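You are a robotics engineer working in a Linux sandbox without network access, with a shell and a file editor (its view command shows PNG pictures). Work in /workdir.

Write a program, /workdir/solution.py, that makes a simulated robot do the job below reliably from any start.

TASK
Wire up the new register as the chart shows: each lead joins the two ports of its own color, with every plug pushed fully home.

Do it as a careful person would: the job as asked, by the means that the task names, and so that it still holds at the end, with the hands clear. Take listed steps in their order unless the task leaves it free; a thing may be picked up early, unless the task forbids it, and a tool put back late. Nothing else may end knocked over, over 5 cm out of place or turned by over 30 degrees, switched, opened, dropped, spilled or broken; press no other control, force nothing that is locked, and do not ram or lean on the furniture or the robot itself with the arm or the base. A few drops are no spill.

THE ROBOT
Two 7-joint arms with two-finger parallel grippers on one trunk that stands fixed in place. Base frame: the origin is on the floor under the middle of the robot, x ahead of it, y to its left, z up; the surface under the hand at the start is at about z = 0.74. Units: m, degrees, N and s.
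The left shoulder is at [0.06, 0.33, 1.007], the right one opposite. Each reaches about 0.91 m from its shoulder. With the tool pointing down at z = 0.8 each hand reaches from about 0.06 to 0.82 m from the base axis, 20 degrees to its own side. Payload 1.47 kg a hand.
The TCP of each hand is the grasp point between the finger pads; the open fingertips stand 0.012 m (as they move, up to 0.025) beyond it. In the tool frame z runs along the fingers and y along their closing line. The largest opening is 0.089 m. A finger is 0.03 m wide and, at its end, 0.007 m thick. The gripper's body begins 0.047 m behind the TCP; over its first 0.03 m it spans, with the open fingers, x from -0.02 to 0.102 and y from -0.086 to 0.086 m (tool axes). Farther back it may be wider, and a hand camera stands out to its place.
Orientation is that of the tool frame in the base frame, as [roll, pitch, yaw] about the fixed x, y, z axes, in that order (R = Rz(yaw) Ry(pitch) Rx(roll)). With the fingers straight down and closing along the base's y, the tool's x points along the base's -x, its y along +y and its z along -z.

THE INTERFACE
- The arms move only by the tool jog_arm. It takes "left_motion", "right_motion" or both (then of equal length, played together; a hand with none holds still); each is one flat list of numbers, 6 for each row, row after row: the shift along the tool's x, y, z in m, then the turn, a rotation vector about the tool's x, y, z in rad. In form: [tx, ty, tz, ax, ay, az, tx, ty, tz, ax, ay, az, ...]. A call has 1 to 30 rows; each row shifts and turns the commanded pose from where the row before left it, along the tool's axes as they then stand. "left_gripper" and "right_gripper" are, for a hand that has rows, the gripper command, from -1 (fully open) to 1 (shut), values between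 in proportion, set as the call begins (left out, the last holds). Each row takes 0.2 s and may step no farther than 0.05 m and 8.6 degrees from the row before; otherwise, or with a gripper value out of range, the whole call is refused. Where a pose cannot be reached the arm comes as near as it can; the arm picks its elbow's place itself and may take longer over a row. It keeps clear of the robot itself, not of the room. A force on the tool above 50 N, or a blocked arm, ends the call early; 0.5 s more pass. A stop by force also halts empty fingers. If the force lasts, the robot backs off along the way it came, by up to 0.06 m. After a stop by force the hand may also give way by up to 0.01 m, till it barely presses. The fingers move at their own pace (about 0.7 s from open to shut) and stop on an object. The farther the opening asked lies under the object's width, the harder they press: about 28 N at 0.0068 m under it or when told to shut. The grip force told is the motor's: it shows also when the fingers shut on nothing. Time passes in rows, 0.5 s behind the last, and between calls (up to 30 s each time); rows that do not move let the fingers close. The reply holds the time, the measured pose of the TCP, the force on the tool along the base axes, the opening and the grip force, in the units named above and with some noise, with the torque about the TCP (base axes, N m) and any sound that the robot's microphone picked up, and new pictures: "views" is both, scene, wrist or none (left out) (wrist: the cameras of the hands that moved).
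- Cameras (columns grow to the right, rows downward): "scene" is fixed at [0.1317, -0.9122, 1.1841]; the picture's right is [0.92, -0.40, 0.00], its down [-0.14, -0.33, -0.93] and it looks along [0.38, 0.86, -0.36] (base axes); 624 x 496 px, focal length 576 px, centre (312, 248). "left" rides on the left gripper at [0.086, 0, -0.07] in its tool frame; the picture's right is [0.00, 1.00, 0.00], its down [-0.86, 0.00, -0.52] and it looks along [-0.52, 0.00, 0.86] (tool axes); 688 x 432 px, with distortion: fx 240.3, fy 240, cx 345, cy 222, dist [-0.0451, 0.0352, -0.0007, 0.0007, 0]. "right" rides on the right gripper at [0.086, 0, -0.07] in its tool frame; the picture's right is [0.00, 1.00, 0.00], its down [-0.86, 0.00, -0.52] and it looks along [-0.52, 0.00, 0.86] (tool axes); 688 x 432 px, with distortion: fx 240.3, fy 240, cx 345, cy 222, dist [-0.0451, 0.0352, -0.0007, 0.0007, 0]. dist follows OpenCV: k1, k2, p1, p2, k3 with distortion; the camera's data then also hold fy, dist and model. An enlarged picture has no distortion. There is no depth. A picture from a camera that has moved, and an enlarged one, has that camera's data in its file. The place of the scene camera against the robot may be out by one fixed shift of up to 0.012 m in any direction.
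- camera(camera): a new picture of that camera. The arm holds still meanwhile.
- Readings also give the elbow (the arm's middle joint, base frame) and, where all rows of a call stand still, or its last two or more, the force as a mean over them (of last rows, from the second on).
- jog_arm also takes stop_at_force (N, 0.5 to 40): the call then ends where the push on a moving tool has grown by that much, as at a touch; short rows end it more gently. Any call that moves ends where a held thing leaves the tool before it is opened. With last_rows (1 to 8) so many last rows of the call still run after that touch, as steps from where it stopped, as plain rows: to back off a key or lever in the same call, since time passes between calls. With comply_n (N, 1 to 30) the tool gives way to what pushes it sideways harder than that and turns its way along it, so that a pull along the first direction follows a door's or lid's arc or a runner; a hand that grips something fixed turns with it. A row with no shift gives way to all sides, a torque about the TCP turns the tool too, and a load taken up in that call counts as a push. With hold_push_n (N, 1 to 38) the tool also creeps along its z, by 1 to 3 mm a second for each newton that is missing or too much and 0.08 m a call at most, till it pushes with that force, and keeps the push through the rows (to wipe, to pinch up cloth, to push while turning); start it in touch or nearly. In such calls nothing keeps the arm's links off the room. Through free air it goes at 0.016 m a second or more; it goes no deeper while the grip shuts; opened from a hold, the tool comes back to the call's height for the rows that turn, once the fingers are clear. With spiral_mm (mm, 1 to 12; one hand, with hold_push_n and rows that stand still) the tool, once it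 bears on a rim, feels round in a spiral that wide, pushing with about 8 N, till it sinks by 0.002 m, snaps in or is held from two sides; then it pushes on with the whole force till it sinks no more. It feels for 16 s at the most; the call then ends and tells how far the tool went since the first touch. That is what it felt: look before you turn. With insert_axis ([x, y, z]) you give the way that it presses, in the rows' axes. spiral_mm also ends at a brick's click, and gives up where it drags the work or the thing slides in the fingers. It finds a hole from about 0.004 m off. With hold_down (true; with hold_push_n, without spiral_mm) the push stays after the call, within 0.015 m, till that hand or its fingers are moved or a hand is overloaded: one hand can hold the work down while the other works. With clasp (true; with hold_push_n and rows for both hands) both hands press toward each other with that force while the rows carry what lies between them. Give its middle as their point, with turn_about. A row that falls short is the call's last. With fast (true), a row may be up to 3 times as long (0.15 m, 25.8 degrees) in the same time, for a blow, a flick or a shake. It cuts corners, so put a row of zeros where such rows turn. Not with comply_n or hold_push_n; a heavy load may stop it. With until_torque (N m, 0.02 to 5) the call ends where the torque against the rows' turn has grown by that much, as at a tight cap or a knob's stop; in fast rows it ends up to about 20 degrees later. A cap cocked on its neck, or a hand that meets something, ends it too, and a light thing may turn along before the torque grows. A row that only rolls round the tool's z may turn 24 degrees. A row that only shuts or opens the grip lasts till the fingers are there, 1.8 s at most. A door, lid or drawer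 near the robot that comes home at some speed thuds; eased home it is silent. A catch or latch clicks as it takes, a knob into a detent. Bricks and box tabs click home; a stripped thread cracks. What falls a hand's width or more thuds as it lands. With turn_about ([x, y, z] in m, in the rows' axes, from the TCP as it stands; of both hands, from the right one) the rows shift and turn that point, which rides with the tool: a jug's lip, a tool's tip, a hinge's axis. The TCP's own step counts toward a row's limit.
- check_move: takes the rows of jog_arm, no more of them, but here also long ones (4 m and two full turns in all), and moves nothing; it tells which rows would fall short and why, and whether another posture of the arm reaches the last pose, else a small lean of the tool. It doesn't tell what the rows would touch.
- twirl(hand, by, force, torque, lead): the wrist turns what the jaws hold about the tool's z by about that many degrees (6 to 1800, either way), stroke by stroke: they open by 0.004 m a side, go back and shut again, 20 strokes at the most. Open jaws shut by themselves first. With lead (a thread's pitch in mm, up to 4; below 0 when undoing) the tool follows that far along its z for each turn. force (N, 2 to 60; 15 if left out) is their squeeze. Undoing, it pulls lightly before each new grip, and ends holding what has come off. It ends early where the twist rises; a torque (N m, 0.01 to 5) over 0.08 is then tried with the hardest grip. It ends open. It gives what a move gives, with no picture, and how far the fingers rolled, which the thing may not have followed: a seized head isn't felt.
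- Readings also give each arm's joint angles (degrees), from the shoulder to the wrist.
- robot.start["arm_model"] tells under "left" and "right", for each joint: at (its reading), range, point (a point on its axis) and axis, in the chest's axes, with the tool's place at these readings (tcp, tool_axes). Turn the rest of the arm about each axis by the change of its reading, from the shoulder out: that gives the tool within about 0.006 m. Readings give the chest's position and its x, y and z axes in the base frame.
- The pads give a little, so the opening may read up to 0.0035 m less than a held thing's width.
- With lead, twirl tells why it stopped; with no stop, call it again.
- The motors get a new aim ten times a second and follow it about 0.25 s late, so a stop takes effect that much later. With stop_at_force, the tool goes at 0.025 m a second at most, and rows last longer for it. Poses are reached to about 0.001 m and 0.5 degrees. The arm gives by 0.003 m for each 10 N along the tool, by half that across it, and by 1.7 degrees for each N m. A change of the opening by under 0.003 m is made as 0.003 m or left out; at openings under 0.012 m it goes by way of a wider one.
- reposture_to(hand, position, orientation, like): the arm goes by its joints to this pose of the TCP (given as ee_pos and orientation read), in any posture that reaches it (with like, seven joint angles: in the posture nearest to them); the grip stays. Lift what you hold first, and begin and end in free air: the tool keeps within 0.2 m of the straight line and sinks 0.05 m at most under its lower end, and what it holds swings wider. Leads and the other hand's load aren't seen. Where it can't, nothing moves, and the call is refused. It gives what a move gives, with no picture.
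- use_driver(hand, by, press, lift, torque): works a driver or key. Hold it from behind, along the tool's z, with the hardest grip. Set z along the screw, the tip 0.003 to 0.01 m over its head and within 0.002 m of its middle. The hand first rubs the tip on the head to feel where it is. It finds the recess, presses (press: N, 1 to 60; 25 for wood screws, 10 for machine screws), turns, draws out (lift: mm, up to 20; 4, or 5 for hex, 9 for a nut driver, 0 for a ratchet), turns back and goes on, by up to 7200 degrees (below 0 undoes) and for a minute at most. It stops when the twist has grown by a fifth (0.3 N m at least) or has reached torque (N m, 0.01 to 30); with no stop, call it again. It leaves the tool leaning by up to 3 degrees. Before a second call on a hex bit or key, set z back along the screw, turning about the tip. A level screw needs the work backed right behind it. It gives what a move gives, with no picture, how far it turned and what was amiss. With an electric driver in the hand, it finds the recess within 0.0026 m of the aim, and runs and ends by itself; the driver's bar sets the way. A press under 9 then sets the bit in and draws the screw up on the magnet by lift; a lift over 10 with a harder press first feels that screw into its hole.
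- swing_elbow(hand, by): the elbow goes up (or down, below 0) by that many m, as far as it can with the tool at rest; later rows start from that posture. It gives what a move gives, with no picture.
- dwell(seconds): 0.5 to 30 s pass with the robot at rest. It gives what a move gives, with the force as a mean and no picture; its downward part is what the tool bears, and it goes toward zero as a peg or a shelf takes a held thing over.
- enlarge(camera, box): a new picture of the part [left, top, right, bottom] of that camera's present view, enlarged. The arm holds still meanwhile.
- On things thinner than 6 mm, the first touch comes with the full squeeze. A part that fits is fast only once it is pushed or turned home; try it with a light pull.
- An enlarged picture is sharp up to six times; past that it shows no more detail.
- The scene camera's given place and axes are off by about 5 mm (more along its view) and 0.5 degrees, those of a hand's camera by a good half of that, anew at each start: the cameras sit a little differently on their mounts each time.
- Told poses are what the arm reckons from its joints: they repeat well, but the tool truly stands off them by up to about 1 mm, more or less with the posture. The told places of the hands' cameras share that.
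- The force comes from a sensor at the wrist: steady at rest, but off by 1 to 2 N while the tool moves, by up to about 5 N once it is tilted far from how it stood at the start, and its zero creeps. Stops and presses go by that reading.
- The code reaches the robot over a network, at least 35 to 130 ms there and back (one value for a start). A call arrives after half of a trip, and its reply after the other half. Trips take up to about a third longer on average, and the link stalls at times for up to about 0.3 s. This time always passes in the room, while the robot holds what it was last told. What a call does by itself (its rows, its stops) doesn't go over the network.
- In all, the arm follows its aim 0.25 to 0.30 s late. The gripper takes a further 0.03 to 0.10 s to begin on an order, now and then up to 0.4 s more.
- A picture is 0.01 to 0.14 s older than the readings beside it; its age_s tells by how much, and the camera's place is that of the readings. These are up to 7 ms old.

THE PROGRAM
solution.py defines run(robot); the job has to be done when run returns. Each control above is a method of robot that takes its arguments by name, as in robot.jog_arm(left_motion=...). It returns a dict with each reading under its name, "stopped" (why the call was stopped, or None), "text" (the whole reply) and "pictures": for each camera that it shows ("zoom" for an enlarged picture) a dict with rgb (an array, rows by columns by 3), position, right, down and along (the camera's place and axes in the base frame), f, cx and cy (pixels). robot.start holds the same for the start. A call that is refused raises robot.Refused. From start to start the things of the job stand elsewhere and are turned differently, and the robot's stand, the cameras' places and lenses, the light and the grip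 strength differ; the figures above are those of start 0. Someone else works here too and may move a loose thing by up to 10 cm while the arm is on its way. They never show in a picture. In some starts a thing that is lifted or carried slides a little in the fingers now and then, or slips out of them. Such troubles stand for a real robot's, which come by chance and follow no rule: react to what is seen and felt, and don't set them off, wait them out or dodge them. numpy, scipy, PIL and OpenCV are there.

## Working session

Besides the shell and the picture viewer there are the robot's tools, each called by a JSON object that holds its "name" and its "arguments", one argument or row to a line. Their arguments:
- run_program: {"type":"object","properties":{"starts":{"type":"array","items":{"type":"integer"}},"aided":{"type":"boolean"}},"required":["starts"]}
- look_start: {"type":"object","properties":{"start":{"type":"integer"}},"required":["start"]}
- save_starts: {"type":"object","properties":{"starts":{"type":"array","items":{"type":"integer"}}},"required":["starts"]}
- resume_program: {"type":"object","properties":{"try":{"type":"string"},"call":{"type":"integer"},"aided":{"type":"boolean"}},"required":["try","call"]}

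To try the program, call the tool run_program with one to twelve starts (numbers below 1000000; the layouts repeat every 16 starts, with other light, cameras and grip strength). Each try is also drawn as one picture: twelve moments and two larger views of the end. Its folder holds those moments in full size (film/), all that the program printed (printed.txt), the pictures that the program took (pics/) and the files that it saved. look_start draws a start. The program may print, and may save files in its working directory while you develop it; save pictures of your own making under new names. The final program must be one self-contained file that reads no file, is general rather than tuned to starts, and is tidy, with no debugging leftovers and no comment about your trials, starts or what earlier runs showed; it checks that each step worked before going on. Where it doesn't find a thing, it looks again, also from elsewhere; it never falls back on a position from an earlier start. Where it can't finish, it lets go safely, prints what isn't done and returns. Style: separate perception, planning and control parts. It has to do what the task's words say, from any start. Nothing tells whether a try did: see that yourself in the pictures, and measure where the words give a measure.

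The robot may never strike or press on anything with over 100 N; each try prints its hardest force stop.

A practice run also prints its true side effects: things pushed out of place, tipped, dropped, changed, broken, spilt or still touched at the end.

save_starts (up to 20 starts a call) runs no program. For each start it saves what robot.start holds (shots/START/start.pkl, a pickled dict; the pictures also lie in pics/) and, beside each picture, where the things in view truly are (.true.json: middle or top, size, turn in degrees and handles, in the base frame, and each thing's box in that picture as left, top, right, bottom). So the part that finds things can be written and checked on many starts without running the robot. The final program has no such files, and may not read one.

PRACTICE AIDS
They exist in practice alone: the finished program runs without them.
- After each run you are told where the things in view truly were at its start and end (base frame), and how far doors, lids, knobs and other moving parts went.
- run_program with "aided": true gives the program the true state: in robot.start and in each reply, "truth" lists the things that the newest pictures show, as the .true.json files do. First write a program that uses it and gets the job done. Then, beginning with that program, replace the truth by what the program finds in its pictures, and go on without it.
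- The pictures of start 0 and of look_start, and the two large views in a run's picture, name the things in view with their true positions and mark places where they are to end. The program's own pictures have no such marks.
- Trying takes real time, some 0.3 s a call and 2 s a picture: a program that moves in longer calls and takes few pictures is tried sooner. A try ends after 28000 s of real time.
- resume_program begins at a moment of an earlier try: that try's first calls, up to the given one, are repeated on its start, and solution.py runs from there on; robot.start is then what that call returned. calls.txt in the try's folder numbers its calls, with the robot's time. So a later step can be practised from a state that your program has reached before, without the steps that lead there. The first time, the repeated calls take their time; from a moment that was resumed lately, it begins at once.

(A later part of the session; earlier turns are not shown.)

View /tmp/a.png

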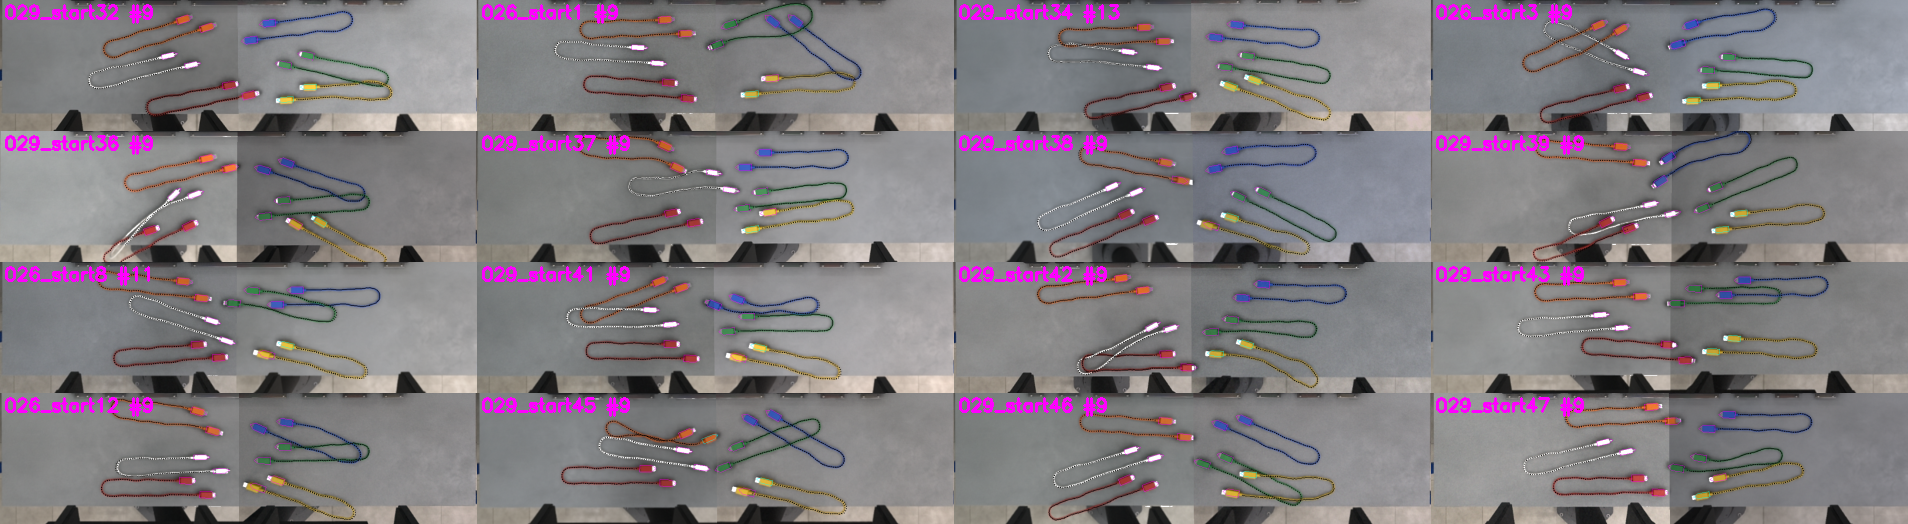

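```bash
cd /workdir && cp -r src old/src_v9 && wc -l src/*.py && cat src/00_head.py && cat src/40_plan.py
```

```text
  194 src/00_head.py
  136 src/10_camera.py
  143 src/20_ports.py
  321 src/30_plugs.py
  549 src/40_plan.py
  446 src/50_control.py
 1789 total
"""Wires up the register: each lead is plugged into the two ports of its own colour.

The hand cameras are first calibrated on the robot's own fingertips and the row of ports is
surveyed. Then, plug by plug: look at the table, choose a plug, a port and a hand, pick the plug
up from above, line it up with the port in one enlarged picture and push it in till it snaps.
A plug that is covered, out of reach or badly turned is first moved to a better place.

Frames: a plug's x runs toward its tip, from the middle of its body; a port's x runs into the
device, from the middle of the hole; z is up in both. Units are m, degrees and N.
"""

import functools
import heapq
import itertools
from collections import Counter
from dataclasses import dataclass, field, replace

import cv2
import numpy as np
from scipy import ndimage
from scipy.spatial.transform import Rotation

# ----------------------------------------------------------------------------
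# The things of the job and the hand
# ----------------------------------------------------------------------------


@dataclass(frozen=True)
class Shape:
    """A kind of plug: its body's section, its metal tip's length and the rim of its port."""
    width: float
    height: float
    tip: float
    rim: tuple
    is_round: bool = False


FLAT = Shape(0.018, 0.011, 0.009, (0.0146, 0.0071))
SQUARE = Shape(0.017, 0.014, 0.013, (0.0142, 0.0104))
BARREL = Shape(0.013, 0.013, 0.0095, (0.0066, 0.0066), is_round=True)
SHAPES = {"red": FLAT, "green": FLAT, "blue": FLAT, "orange": SQUARE, "yellow": SQUARE, "white": BARREL}
HUES = {"red": (-20, 12), "orange": (12, 35), "yellow": (35, 70), "green": (95, 175), "blue": (195, 255)}

HALF_BODY = 0.016           # half the length of a plug's body
BODY_ROUNDING = 0.002
COLLAR = 0.010              # the strain relief behind the body
CABLE = 0.004               # diameter
LEAD_LENGTH = 0.47
LEG_LENGTH = 0.24           # of a folded lead, from its bend to its plugs
PATCH = (0.034, 0.026)      # the coloured field round a port

TABLE_Z = 0.74
PORT_Z = TABLE_Z + 0.0357
TABLE_DEPTH = 0.31          # from the devices' fronts to the table's edge
TABLE_HALF_LENGTH = 0.65
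DEVICE_STEPS = ((0.0, 0.106), (0.032, 0.17), (0.12, 0.35))  # how far back the devices get how high

SIDES = ("left", "right")
OUTWARD = {"left": 1, "right": -1}
FULL_OPENING = 0.089
FINGER_END = 0.025          # beyond the TCP, with the fingers nearly shut
FINGER_HALF_WIDTH = 0.015
FINGER_THICKNESS = 0.008
SHOULDERS = {side: np.array([0.06, 0.33 * OUTWARD[side], 1.007]) for side in SIDES}
CAMERA_PLACE = np.array([0.086, 0.0, -0.07])
X, Y, Z = np.eye(3)

# ----------------------------------------------------------------------------
# Geometry
# ----------------------------------------------------------------------------


def unit(vector):
    return np.asarray(vector, float) / np.linalg.norm(vector)


def turn(axis, degrees):
    return Rotation.from_euler(axis, degrees, degrees=True).as_matrix()


def wrap(degrees):
    return (degrees + 180) % 360 - 180


def azimuth(vector):
    return np.degrees(np.arctan2(vector[..., 1], vector[..., 0]))


def ramp(values, low, high):
    return np.clip((values - low) / (high - low), 0, 1)


def grid(xs, ys, z=0.0):
    """The points of a grid, shaped (len(xs), len(ys), 3)."""
    x, y = np.meshgrid(xs, ys, indexing="ij")
    return np.stack([x, y, np.full(x.shape, float(z))], -1)


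@dataclass
class Pose:
    p: np.ndarray
    R: np.ndarray = field(default_factory=lambda: np.eye(3))

    def apply(self, points):
        return np.asarray(points, float) @ self.R.T + self.p

    def local(self, points):
        return (np.asarray(points, float) - self.p) @ self.R

    def __matmul__(self, other):
        return Pose(self.apply(other.p), self.R @ other.R)

    def inverse(self):
        return Pose(-self.p @ self.R, self.R.T)

    def moved(self, shift):
        return Pose(self.p + shift, self.R)

    def ahead(self, distance):
        return self.moved(distance * self.R[:, 0])

    def at_height(self, z):
        return self.moved((z - self.p[2]) * Z)

    def turn_to(self, other):
        """The rotation vector, in this pose's axes, that leads to the other's orientation."""
        return Rotation.from_matrix(self.R.T @ other.R).as_rotvec()

    def gap_to(self, other):
        """Distance and angle to another pose."""
        return np.linalg.norm(other.p - self.p), np.degrees(np.linalg.norm(self.turn_to(other)))

    def turned(self, degrees, pivot=None):
        """This pose, turned about the vertical through itself or through a pivot."""
        R = turn("z", degrees)
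        return Pose(self.p if pivot is None else pivot + R @ (self.p - pivot), R @ self.R)

    def toward(self, other, share):
        """The pose this share of the way to another."""
        return Pose(self.p + share * (other.p - self.p), self.R @ Rotation.from_rotvec(share * self.turn_to(other)).as_matrix())

    @property
    def yaw(self):
        return azimuth(self.R[:, 0])


def subdivide(path, step, angle):
    """The path with poses put in between, none farther from the last than this step and angle."""
    poses = [path[0]]
    for start, end in zip(path, path[1:]):
        distance, degrees = start.gap_to(end)
        count = int(max(1, np.ceil(distance / step), np.ceil(degrees / angle)))
        poses += [start.toward(end, number / count) for number in range(1, count + 1)]
    return poses


@dataclass(eq=False)
class Port:
    colour: str
    pose: Pose
    filled: bool = False

    @property
    def seat(self):
        """The pose of a plug that is fully home."""
        return self.pose.ahead(-HALF_BODY)


@dataclass(eq=False)
class Plug:
    """A plug that lies on the table. `cable` follows its cable from the collar on, as far as it shows.

    Of a hidden plug only the cable shows, and its pose is a guess.
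    """
    colour: str
    pose: Pose
    on_side: bool = False
    table: "TableMap" = None
    cable: np.ndarray = None
    is_hidden: bool = False

    @property
    def section(self):
        """Width and height as it lies."""
        shape = SHAPES[self.colour]
        return (shape.height, shape.width) if self.on_side else (shape.width, shape.height)


class Setback(Exception):
    """A step did not work; the plug is laid down and the table is looked at anew."""


class LiesOnItsSide(Setback):
    """The plug has to be rolled over before it can go into its port."""


# ----------------------------------------------------------------------------
# Planning: poses and paths of the hand
# ----------------------------------------------------------------------------

DOWN = np.diag([-1.0, 1.0, -1.0])   # fingers down, the camera behind them
HOVER = 0.065                       # the height of the last look and of carrying
LANE = 0.10                         # this far from the devices the hand can turn freely
HIGH_CARRY = 0.22                   # a lead's second plug goes this high, so that its loop sweeps nothing
TOW = np.array([-0.22, 0.06, 0.28])  # the far end of a tow: before, beyond and above the port
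STAND_OFF = 0.038                   # how far before its seat a plug is lined up
DRAW = 0.05                         # how far a plug is pulled out by its cable before it is lifted
GRIP_SETBACK = 0.005                # the fingers' middle behind that of the body
SPARE_OPENING = 0.010


def camera_pose(place, heading, tilt):
    """The tool's pose that puts its camera at this place. A tilt above zero lets it look farther ahead."""
    R = turn("z", heading) @ turn("y", -tilt) @ DOWN
    return Pose(np.asarray(place) - R @ CAMERA_PLACE, R)


def overview_pose(row, side, shift=(0.0, 0.0)):
    """The pose from which a hand sees its half of the table, with its wrist in the middle of its range."""
    place = row.apply([shift[0] - 0.135, OUTWARD[side] * (0.27 + shift[1]), 0.36])
    return camera_pose(place, row.yaw + 180, -16)


def parking_pose(side):
    return Pose(SHOULDERS[side] + (0.26, 0.17 * OUTWARD[side], 0), turn("z", 180) @ DOWN)


def hand_points(opening):
    """The hand's outermost points, in the tool's frame; the first four are the fingers' ends."""
    finger, knuckle = opening / 2 + FINGER_THICKNESS, 0.054 + 0.36 * opening
    corners = [(0.015, finger, FINGER_END), (-0.015, finger, FINGER_END), (0.02, knuckle, -0.045),
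               (-0.02, knuckle, -0.045), (-0.02, knuckle, -0.075), (0.02, knuckle, -0.075), (-0.038, 0.04, -0.077),
               (-0.053, 0.03, -0.083), (-0.053, 0.03, -0.12), (0.11, 0.03, -0.06), (0.11, 0.03, -0.11)]
    return np.array([(x, sign * y, z) for x, y, z in corners for sign in (1, -1)])


def is_clear(row, tool, opening):
    """Whether the hand keeps off the devices and their feet."""
    depth, _, height = row.local(tool.apply(hand_points(opening))).T
    in_device = [(depth > back - 0.005) & (height < top + 0.003) for back, top in DEVICE_STEPS]
    return not np.any(in_device) and np.all(depth[:4] < -0.014)


def is_over_table(row, place):
    x, y, _ = row.local(place)
    return x > -TABLE_DEPTH - 0.005 and abs(y) < TABLE_HALF_LENGTH - 0.01


def resting_on_table(tool, opening, rise):
    """This pose, raised or lowered till the hand's lowest point is so far over the table."""
    return tool.moved((TABLE_Z + rise - tool.apply(hand_points(opening))[:, 2].min()) * Z)


def in_lane(row, tool, distance=LANE):
    """This pose, drawn back from the devices to at least that distance."""
    return tool.moved(-max(row.local(tool.p)[0] + distance, 0) * row.R[:, 0])


def swing(start, end, degrees, pivot=None):
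    """Poses from start to end that turn the way round that is nearest to so many degrees.

    They lie on a straight line or, with a pivot that they pass on the inside of the turn, on an arc about it.
    """
    degrees += wrap(end.yaw - start.yaw - degrees)
    shares = np.linspace(0, 1, 6)[1:]
    places = start.p + shares[:, None] * (end.p - start.p)
    if pivot is not None:
        first, last = (complex(*(pose.p - pivot)[:2]) for pose in (start, end))
        arc = np.angle(last / first)
        if arc * degrees > 0:
            spokes = (abs(first) + shares * (abs(last) - abs(first))) * np.exp(1j * (np.angle(first) + shares * arc))
            places[:, :2] = pivot[:2] + np.c_[spokes.real, spokes.imag]
    return [Pose(place, end.turned((share - 1) * degrees).R) for place, share in zip(places, shares)]


@dataclass
class Grip:
    """Where and how the hand takes a plug or, if `piece` holds some of its points, a cable."""
    spot: Pose                  # its x runs along the plug or the cable, toward the tip
    width: float
    piece: np.ndarray = None
    way: float = 0.0            # along the cable, from the plug's collar
    tilt: float = 0.0           # the hand leans back by this much
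    is_reversed: bool = False   # the camera is on the tip's side
    rise: float = 0.0005        # of the fingers' ends over the table
    spare: float = SPARE_OPENING
    cost: float = 0.0

    @property
    def is_on_cable(self):
        return self.piece is not None

    @property
    def opening(self):
        return self.width + self.spare

    @property
    def tool(self):
        R = self.spot.R @ turn("z", 180 * self.is_reversed) @ turn("y", -self.tilt) @ DOWN
        return resting_on_table(Pose(self.spot.p - (FINGER_END - 0.004) * R[:, 2], R), self.opening, self.rise)

    def is_near(self, other):
        return self.is_on_cable == other.is_on_cable and np.linalg.norm(self.spot.p - other.spot.p) < 0.012


@dataclass
class PlugMove:
    """A plug's way from `start` to a better place on the table. The other jobs are variations of it."""
    plug: Plug
    grip: Grip
    start: Pose
    target: Pose
    carrying_turn: float
    side: str = None
    reaching_turn: float = 0.0  # of the hand, from the overview to the grip
    cost: float = 0.0
    pivot: np.ndarray = None    # the lead's bend, which stays put if the plug goes round it
    rise: float = 0.0           # of the way, over the usual height of carrying

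    @property
    def held(self):
        """What is carried, in the tool's frame."""
        return self.grip.tool.inverse() @ self.start

    def approach_path(self, row, start):
        """From high over the table to the hover over the grip."""
        hover = self.grip.tool.moved(HOVER * Z)
        return swing(start, in_lane(row, hover.moved(0.04 * Z), 0.14), self.reaching_turn) + [hover]

    def lifting_path(self, start):
        """From the grip to the height of carrying. A cable is first pulled back, to get its plug free."""
        if not self.grip.is_on_cable:
            return [start.moved(HOVER * Z)]
        drawn = start.moved(0.01 * Z - DRAW * self.grip.spot.R[:, 0])
        return [start.moved(0.008 * Z), drawn, drawn.moved(0.02 * Z)]

    def carrying_path(self, row, lifted, end):
        """Over the other leads and down."""
        above = end.at_height(max(lifted.p[2], end.p[2]))
        first, last = in_lane(row, lifted), in_lane(row, above)
        across = [first, *(in_lane(row, pose) for pose in swing(first, last, self.carrying_turn, self.pivot))]
        return [*(pose.moved(self.rise * Z) for pose in across), last, above, end]

    def end_pose(self, held):
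        return resting_on_table(self.target @ held.inverse(), self.grip.opening, max(self.grip.rise, 0) / 4 + 0.002)

    def farthest_pose(self, end):
        return end

    def key_poses(self):
        """The poses that ask most of the arm, each with the turn that is made from the grip on."""
        return [(self.grip.tool, 0), (self.end_pose(self.held), self.carrying_turn)]

    def whole_path(self, row, start):
        """The whole way, with some turn to spare at the grip and at the target."""
        tool, end = self.grip.tool, self.end_pose(self.held)
        lifting, spare = self.lifting_path(tool), 4 * np.sign(self.reaching_turn + np.array([0, self.carrying_turn]))
        return [*self.approach_path(row, start), tool.turned(spare[0]), *lifting,
                *self.carrying_path(row, lifting[-1], end), self.farthest_pose(end).turned(spare[1])]


@dataclass
class Insertion(PlugMove):
    """A plug's way into its port."""
    port: Port = None

    def end_pose(self, held):
        return self.target.ahead(-STAND_OFF) @ held.inverse()

    def farthest_pose(self, end):
        return end.moved((STAND_OFF + 0.015) * self.target.R[:, 0])


@dataclass
class Tow(Insertion):
    """The way of a stray lead's first plug: up and past its port, to draw the lead out from under the others."""

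    def far_end(self, end):
        """The pose at which the hand turns back, and its turn against the pose at the port."""
        onward = -np.sign(self.port.pose.local(self.start.p)[1])
        return Pose(self.port.pose.apply(TOW * (1, onward, 1)), end.turned(60 * onward).R), 60 * onward
< truncated lines 390-455 >
...on, 0.002), foreign, table.clutter)
    under_fingers = table.at(in_the_way, spot.apply(grid(along, np.r_[beside, -beside], CABLE / 2)))
    across = table.at(foreign, spot.apply(between))
    overhung = table.overhung(spot.apply(grid(along, np.linspace(-1, 1, 21) * beside[-1])), plug.colour)
    return 6 * np.mean(under_fingers > 0.5) + 25 * np.mean(across > 0.5) + 25 * overhung


def body_grip(plug, **style):
    return Grip(plug.pose.ahead(-GRIP_SETBACK), SHAPES[plug.colour].width, **style)


def cable_grips(cable, index, cost):
    """The two grips at a point of a cable, wide enough for its bend there."""
    bend = (sag(cable, index, 2) + sag(cable, index, 3)) / 2
    grip = Grip(cable_pose(cable, index).moved(bend / 2), CABLE + 0.003 + np.linalg.norm(bend),
                cable[max(index - 6, 0):index + 7], index * CABLE_STEP, rise=-0.0015, cost=cost)
    return [grip, replace(grip, is_reversed=True)]


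def inserting_grips(plug):
    return [] if plug.is_hidden or plug.on_side else [body_grip(plug, tilt=5), body_grip(plug, tilt=13, cost=0.4)]


def rolling_grips(plug):
    return [body_grip(plug, is_reversed=is_reversed, rise=0.008) for is_reversed in (False, True)]


def moving_grips(plug):
    grips = [] if plug.is_hidden else [body_grip(plug), body_grip(plug, is_reversed=True, cost=0.2)]
    for index in (4, 6, 8, 11, 14, 18, 22, 27, 32):
        if index + 3 < len(plug.cable):
            grips += cable_grips(plug.cable, index, 0.2 + 0.04 * index)
    return grips


def usable(row, plug, grips):
    """Those of the grips that the hand has room for, with the cost of what lies in their way."""
    for grip in grips:
        tool = grip.tool
        has_room = all(is_clear(row, tool.moved(rise * Z), grip.opening) for rise in (0, 0.03, HOVER))
        if has_room and is_over_table(row, grip.spot.p) and (cost := obstruction(plug, grip)) < BLOCKED:
            yield replace(grip, cost=grip.cost + cost)


# ----------------------------------------------------------------------------
# Planning: places
# ----------------------------------------------------------------------------

def mate_of(thing, things):
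    return next((other for other in things if other.colour == thing.colour and other is not thing), None)


def of_colour(things, colour):
    return [thing for thing in things if thing.colour == colour]


def port_side(port, ports):
    """1 for the left one of a colour's two ports, -1 for the right one."""
    return 1 if port.pose.p[1] > mate_of(port, ports).pose.p[1] else -1


def end_side(plug, plugs):
    """1 if the plug is the left end of its lead's loop, looking the way that it points, else -1."""
    def leftness(end, other):
        headings = np.unwrap(azimuth(np.diff(end.cable, axis=0)), period=360)
        bend = np.clip((headings[-1] - headings[0]) / 150, -1, 1) if len(headings) else 0
        return bend - (np.clip(end.pose.local(other.pose.p)[1] / 0.03, -1, 1) if other else 0)

    mate = mate_of(plug, plugs)
    return 1 if leftness(plug, mate) > (leftness(mate, plug) if mate else 0) else -1


def outwardness(row, port):
    return abs(row.local(port.pose.p)[1])


def lies_astray(row, plug, ports):
    """Whether a lead lies on the other half of the table than its ports."""
    home = np.mean([row.local(port.pose.p)[1] for port in of_colour(ports, plug.colour)])
    return np.sign(home) * row.local(bend_of(plug))[1] < -0.1


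def is_tangled(plug, plugs):
    """Whether a plug's cable crosses that of another lead."""
    return any(np.linalg.norm(plug.cable[:, None] - other.cable, axis=2).min() < 0.6 * CABLE_STEP
               for other in plugs if other.colour != plug.colour)


def overhang(row, place):
    """How far a place lies beyond the table's edge, or nearly so."""
    return max(0, -row.local(place)[0] - TABLE_DEPTH + 0.03)


def turn_into(port, ports, pose):
    """The turn that lines a plug up with its port and leaves the lead in a plain loop."""
    bias = 45 * port_side(port, ports)
    return -(wrap(pose.yaw - port.pose.yaw - bias) + bias)


def insertion(plug, grip, port, ports, kind=Insertion):
    """A lead's first plug goes low round the bend, and its second one as high as the cable lets it."""
    job = kind(plug, grip, plug.pose, port.seat, turn_into(port, ports, plug.pose), port=port)
    anchor = mate_of(port, ports)
    if not anchor.filled:
        return replace(job, pivot=bend_of(plug) if len(plug.cable) > 30 else None)
    span = max(np.linalg.norm(place - anchor.pose.p) for place in (plug.pose.p, port.pose.ahead(-LANE).p))
    height = np.sqrt(max((0.8 * LEAD_LENGTH) ** 2 - span ** 2, 0))
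    return replace(job, rise=np.clip(height, HOVER, HIGH_CARRY) - HOVER)


def cable_course(plug, port, ports):
    """Points along the line on which a lead will roughly lie once this plug is in its port."""
    anchor = mate_of(port, ports)
    corners = [port.pose.p, port.pose.ahead(-0.07).p, bend_of(plug)]
    if anchor.filled:
        half_span = np.linalg.norm(port.pose.p - anchor.pose.p) / 2
        reach = 0.04 + np.sqrt(max((LEAD_LENGTH / 2 - 0.015) ** 2 - half_span ** 2, 0))
        corners[2:] = [port.pose.toward(anchor.pose, 0.5).ahead(-reach).p, anchor.pose.ahead(-0.07).p]
    return np.vstack([np.linspace(start, end, 20) for start, end in zip(corners, corners[1:])])


def crowding(place, course):
    """From 1 for a plug right under a cable's course to 0 for one well off it."""
    return np.exp(-(np.linalg.norm((course - place)[:, :2], axis=1).min() / 0.035) ** 2)


def has_slack(job, anchor):
    """Whether a lead, which may have a plug in this port, is long enough for a move."""
    if not anchor.filled or not job.grip.is_on_cable:
        return True
    collar, grip = anchor.seat.ahead(-HALF_BODY - COLLAR).p, job.grip
    length = LEAD_LENGTH - 0.05 - grip.way
    ends = grip.spot.ahead(-DRAW), job.target @ job.start.inverse() @ grip.spot
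    return all(np.linalg.norm(end.p - collar) < max(length, np.linalg.norm(grip.spot.p - collar)) for end in ends)


def resting_places(row, plug, port, ports, tables, step):
    """Free places about a step from a plug, from which a hand could plug it in: (that job, the turn to get there)."""
    anchor, whole_turn = mate_of(port, ports), turn_into(port, ports, plug.pose)
    around = grid(np.arange(-0.04, 0.036, 0.004), np.arange(-0.028, 0.0281, 0.004))
    _, across, height = row.local(plug.pose.p)
    places, bend = [], bend_of(plug)
    for x, y in itertools.product(np.arange(-0.24, -0.089, 0.025), across + np.arange(-0.21, 0.211, 0.03)):
        spot = row.apply([x, y, height])
        table, distance = nearest_table(tables, spot), np.linalg.norm(spot - plug.pose.p)
        if abs(y) > TABLE_HALF_LENGTH - 0.07 or anchor.filled and np.linalg.norm(spot - anchor.pose.p) > 0.8 * LEAD_LENGTH:
            continue
        for turned in np.array([0, 0.4, 0.7, 1]) * whole_turn:
            pose = Pose(spot, plug.pose.turned(turned).R)
            if distance > 0.03 or abs(turned) > 30 or plug.on_side:
                clutter = table.at(table.others[plug.colour], pose.apply(around)).mean()
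                cost = 12 * clutter + 5 * abs(distance - step) + abs(turned) / 300 + 5 * max(0, x + 0.125)
                if not anchor.filled:
                    cost += 15 * max(0, overhang(row, pose.apply(plug.pose.local(bend))) - overhang(row, bend))
                places.append((cost, pose, turned))
    ranked = []
    for cost, pose, turned in sorted(places, key=lambda place: place[0]):
        moved = replace(plug, pose=pose, cable=plug.cable[:0])
        for job in itertools.islice(with_hands(row, insertion(moved, body_grip(moved, tilt=5), port, ports)), 1):
            ranked.append((cost + job.cost, job, turned))
        if len(ranked) == 60:
            break
    return [(job, turned) for _, job, turned in sorted(ranked, key=lambda entry: entry[0])]


# ----------------------------------------------------------------------------
# Planning: what to do next
# ----------------------------------------------------------------------------

class Planner:
    """Chooses jobs, and remembers what went wrong. `is_possible` tells whether an arm can follow a job's path.

    Jobs are offered as options (cost, jobs), to which each job adds its own cost. The cheapest possible one is done.
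    """

    MOVING_COST = 1.3

    def __init__(self, row, ports, is_possible):
        self.row, self.ports, self.is_possible = row, ports, is_possible
        self.failed, self.on_their_sides = [], []
        self.strays = {}  # for each stray lead's colour, whether it first lay tangled with another lead
        self.detours, self.rolls = Counter(), Counter()

    def note(self, job, setback):
        colour = job.plug.colour
        if setback:
            self.failed.append(job)
        if isinstance(setback, LiesOnItsSide):
            self.on_their_sides.append(job.plug)
        elif job.plug.on_side:
            self.rolls[colour] += 1
        elif setback or not isinstance(job, Insertion):
            self.detours[colour] += 1

    def is_begun(self, colour):
        return any(port.filled for port in of_colour(self.ports, colour))

    def needs_towing(self, colour):
        return colour in self.strays and not self.is_begun(colour)

    def port_for(self, plug, plugs):
        """The port that is left; else for a stray lead the outer one; else the one on the plug's side of the loop."""
        free = [port for port in of_colour(self.ports, plug.colour) if not port.filled]
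        if plug.colour in self.strays:
            return max(free, key=lambda port: outwardness(self.row, port))
        return max(free, key=lambda port: port_side(port, self.ports) * end_side(plug, plugs))

    def grips(self, plug, grips):
        """The usable grips. Each costs more for every time that it has failed."""
        return [replace(grip, cost=grip.cost + 1.2 * sum(old.grip.is_near(grip) for old in self.failed))
                for grip in usable(self.row, plug, grips)]

    def inserting_options(self, plug, port):
        kind = Tow if self.needs_towing(plug.colour) else Insertion
        for grip in self.grips(plug, inserting_grips(plug)):
            for job in with_hands(self.row, insertion(plug, grip, port, self.ports, kind)):
                failures = sum(getattr(old, "port", None) is port and old.side == job.side for old in self.failed)
                yield grip.cost + 0.2 * failures, [job]

    def moving_options(self, plug, port, tables):
        @functools.cache
        def places():
            step = 0.03 * min(self.detours[plug.colour] + self.rolls[plug.colour], 4)
            ranked = resting_places(self.row, plug, port, self.ports, tables, step)[:12]
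            return list(itertools.islice((place for place in ranked if self.is_possible(place[0])), 3))

        def jobs(grip):
            roll = ROLL * port_side(port, self.ports) * (-1) ** self.rolls[plug.colour] if plug.on_side else 0
            for number, (following, turned) in enumerate(places()):
                target = following.start @ Pose(np.zeros(3), turn("x", roll))
                for job in with_hands(self.row, PlugMove(plug, grip, plug.pose, target, turned)):
                    if has_slack(job, mate_of(port, self.ports)):
                        yield replace(job, cost=0.3 * job.cost + 0.2 * number)

        for grip in self.grips(plug, rolling_grips(plug) if plug.on_side else moving_grips(plug)):
            yield self.MOVING_COST + grip.cost, jobs(grip)

    def hauling_options(self, plug, port):
        for grip in self.grips(plug, moving_grips(plug)):
            _, y, height = self.row.local(grip.spot.p)
            toward = self.row.local(mate_of(port, self.ports).pose.p)[1] - y
            for share in (0.5, 0.2, 0.8):
                target = Pose(self.row.apply([-0.13, y + share * toward, height]), grip.spot.R)
                yield grip.cost, with_hands(self.row, Haul(plug, grip, grip.spot, target, 0))

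    def order_cost(self, plug, port, plugs):
        """What speaks against taking this plug next.

        A lead with one plug in cannot slide off the table, so first plugs go first, each into the farther one of its
        ports. Second plugs follow from the back to the front. Stray leads come last, a tangled one first: they have to
        be drawn out from under the others, which hold still for that once they are plugged in.
        """
        cost = 0.4 * self.detours[plug.colour]
        if plug.colour in self.strays:
            return cost + self.needs_towing(plug.colour) * (20 if self.strays[plug.colour] else 24)
        course, depth = cable_course(plug, port, self.ports), -self.row.local(plug.pose.p)[0]
        cost += 2 * sum(crowding(other.pose.p, course) for other in plugs
                        if other is not plug and other.colour not in self.strays)
        cost += min(100 * covered_length(plug), 1)
        if self.is_begun(plug.colour):
            return cost + 3 + 8 * depth
        near, far = (np.linalg.norm(own.pose.p - plug.pose.p) for own in (port, mate_of(port, self.ports)))
        return cost + 2 * (near < far) - 3 * depth

    def options(self, plug, plugs, tables):
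        plug.on_side = any(old.colour == plug.colour and np.linalg.norm(old.pose.p - plug.pose.p) < 0.012
                           for old in self.on_their_sides)
        port = self.port_for(plug, plugs)
        if plug.is_hidden and not is_over_table(self.row, plug.pose.ahead(0.03).p):
            options = self.hauling_options(plug, port)
        else:
            options = [*self.moving_options(plug, port, tables), *self.inserting_options(plug, port)]
        order_cost = self.order_cost(plug, port, plugs)
        return [(order_cost + cost, jobs) for cost, jobs in options]

    def cheapest(self, options):
        """The cheapest job that is possible. Of those that are much alike, only a few are tried."""
        numbers, tried = itertools.count(), Counter()
        heap = sorted((cost, next(numbers), jobs) for cost, jobs in options)
        while heap:
            cost, _, entry = heapq.heappop(heap)
            if not isinstance(entry, PlugMove):
                for job in entry:
                    heapq.heappush(heap, (cost + job.cost, next(numbers), job))
                continue
            kind = entry.plug.colour, entry.side, entry.reaching_turn > 0, *np.round(entry.target.p / 0.05)
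            tried[kind] += 1
            if tried[kind] <= 2 and self.is_possible(entry):
                return entry
        return None

    def choose(self, plugs, tables):
        """The next job, or None."""
        for plug in plugs:
            if not self.is_begun(plug.colour) and lies_astray(self.row, plug, self.ports):
                self.strays.setdefault(plug.colour, any(is_tangled(end, plugs) for end in of_colour(plugs, plug.colour)))
        return self.cheapest(option for plug in plugs for option in self.options(plug, plugs, tables))
```

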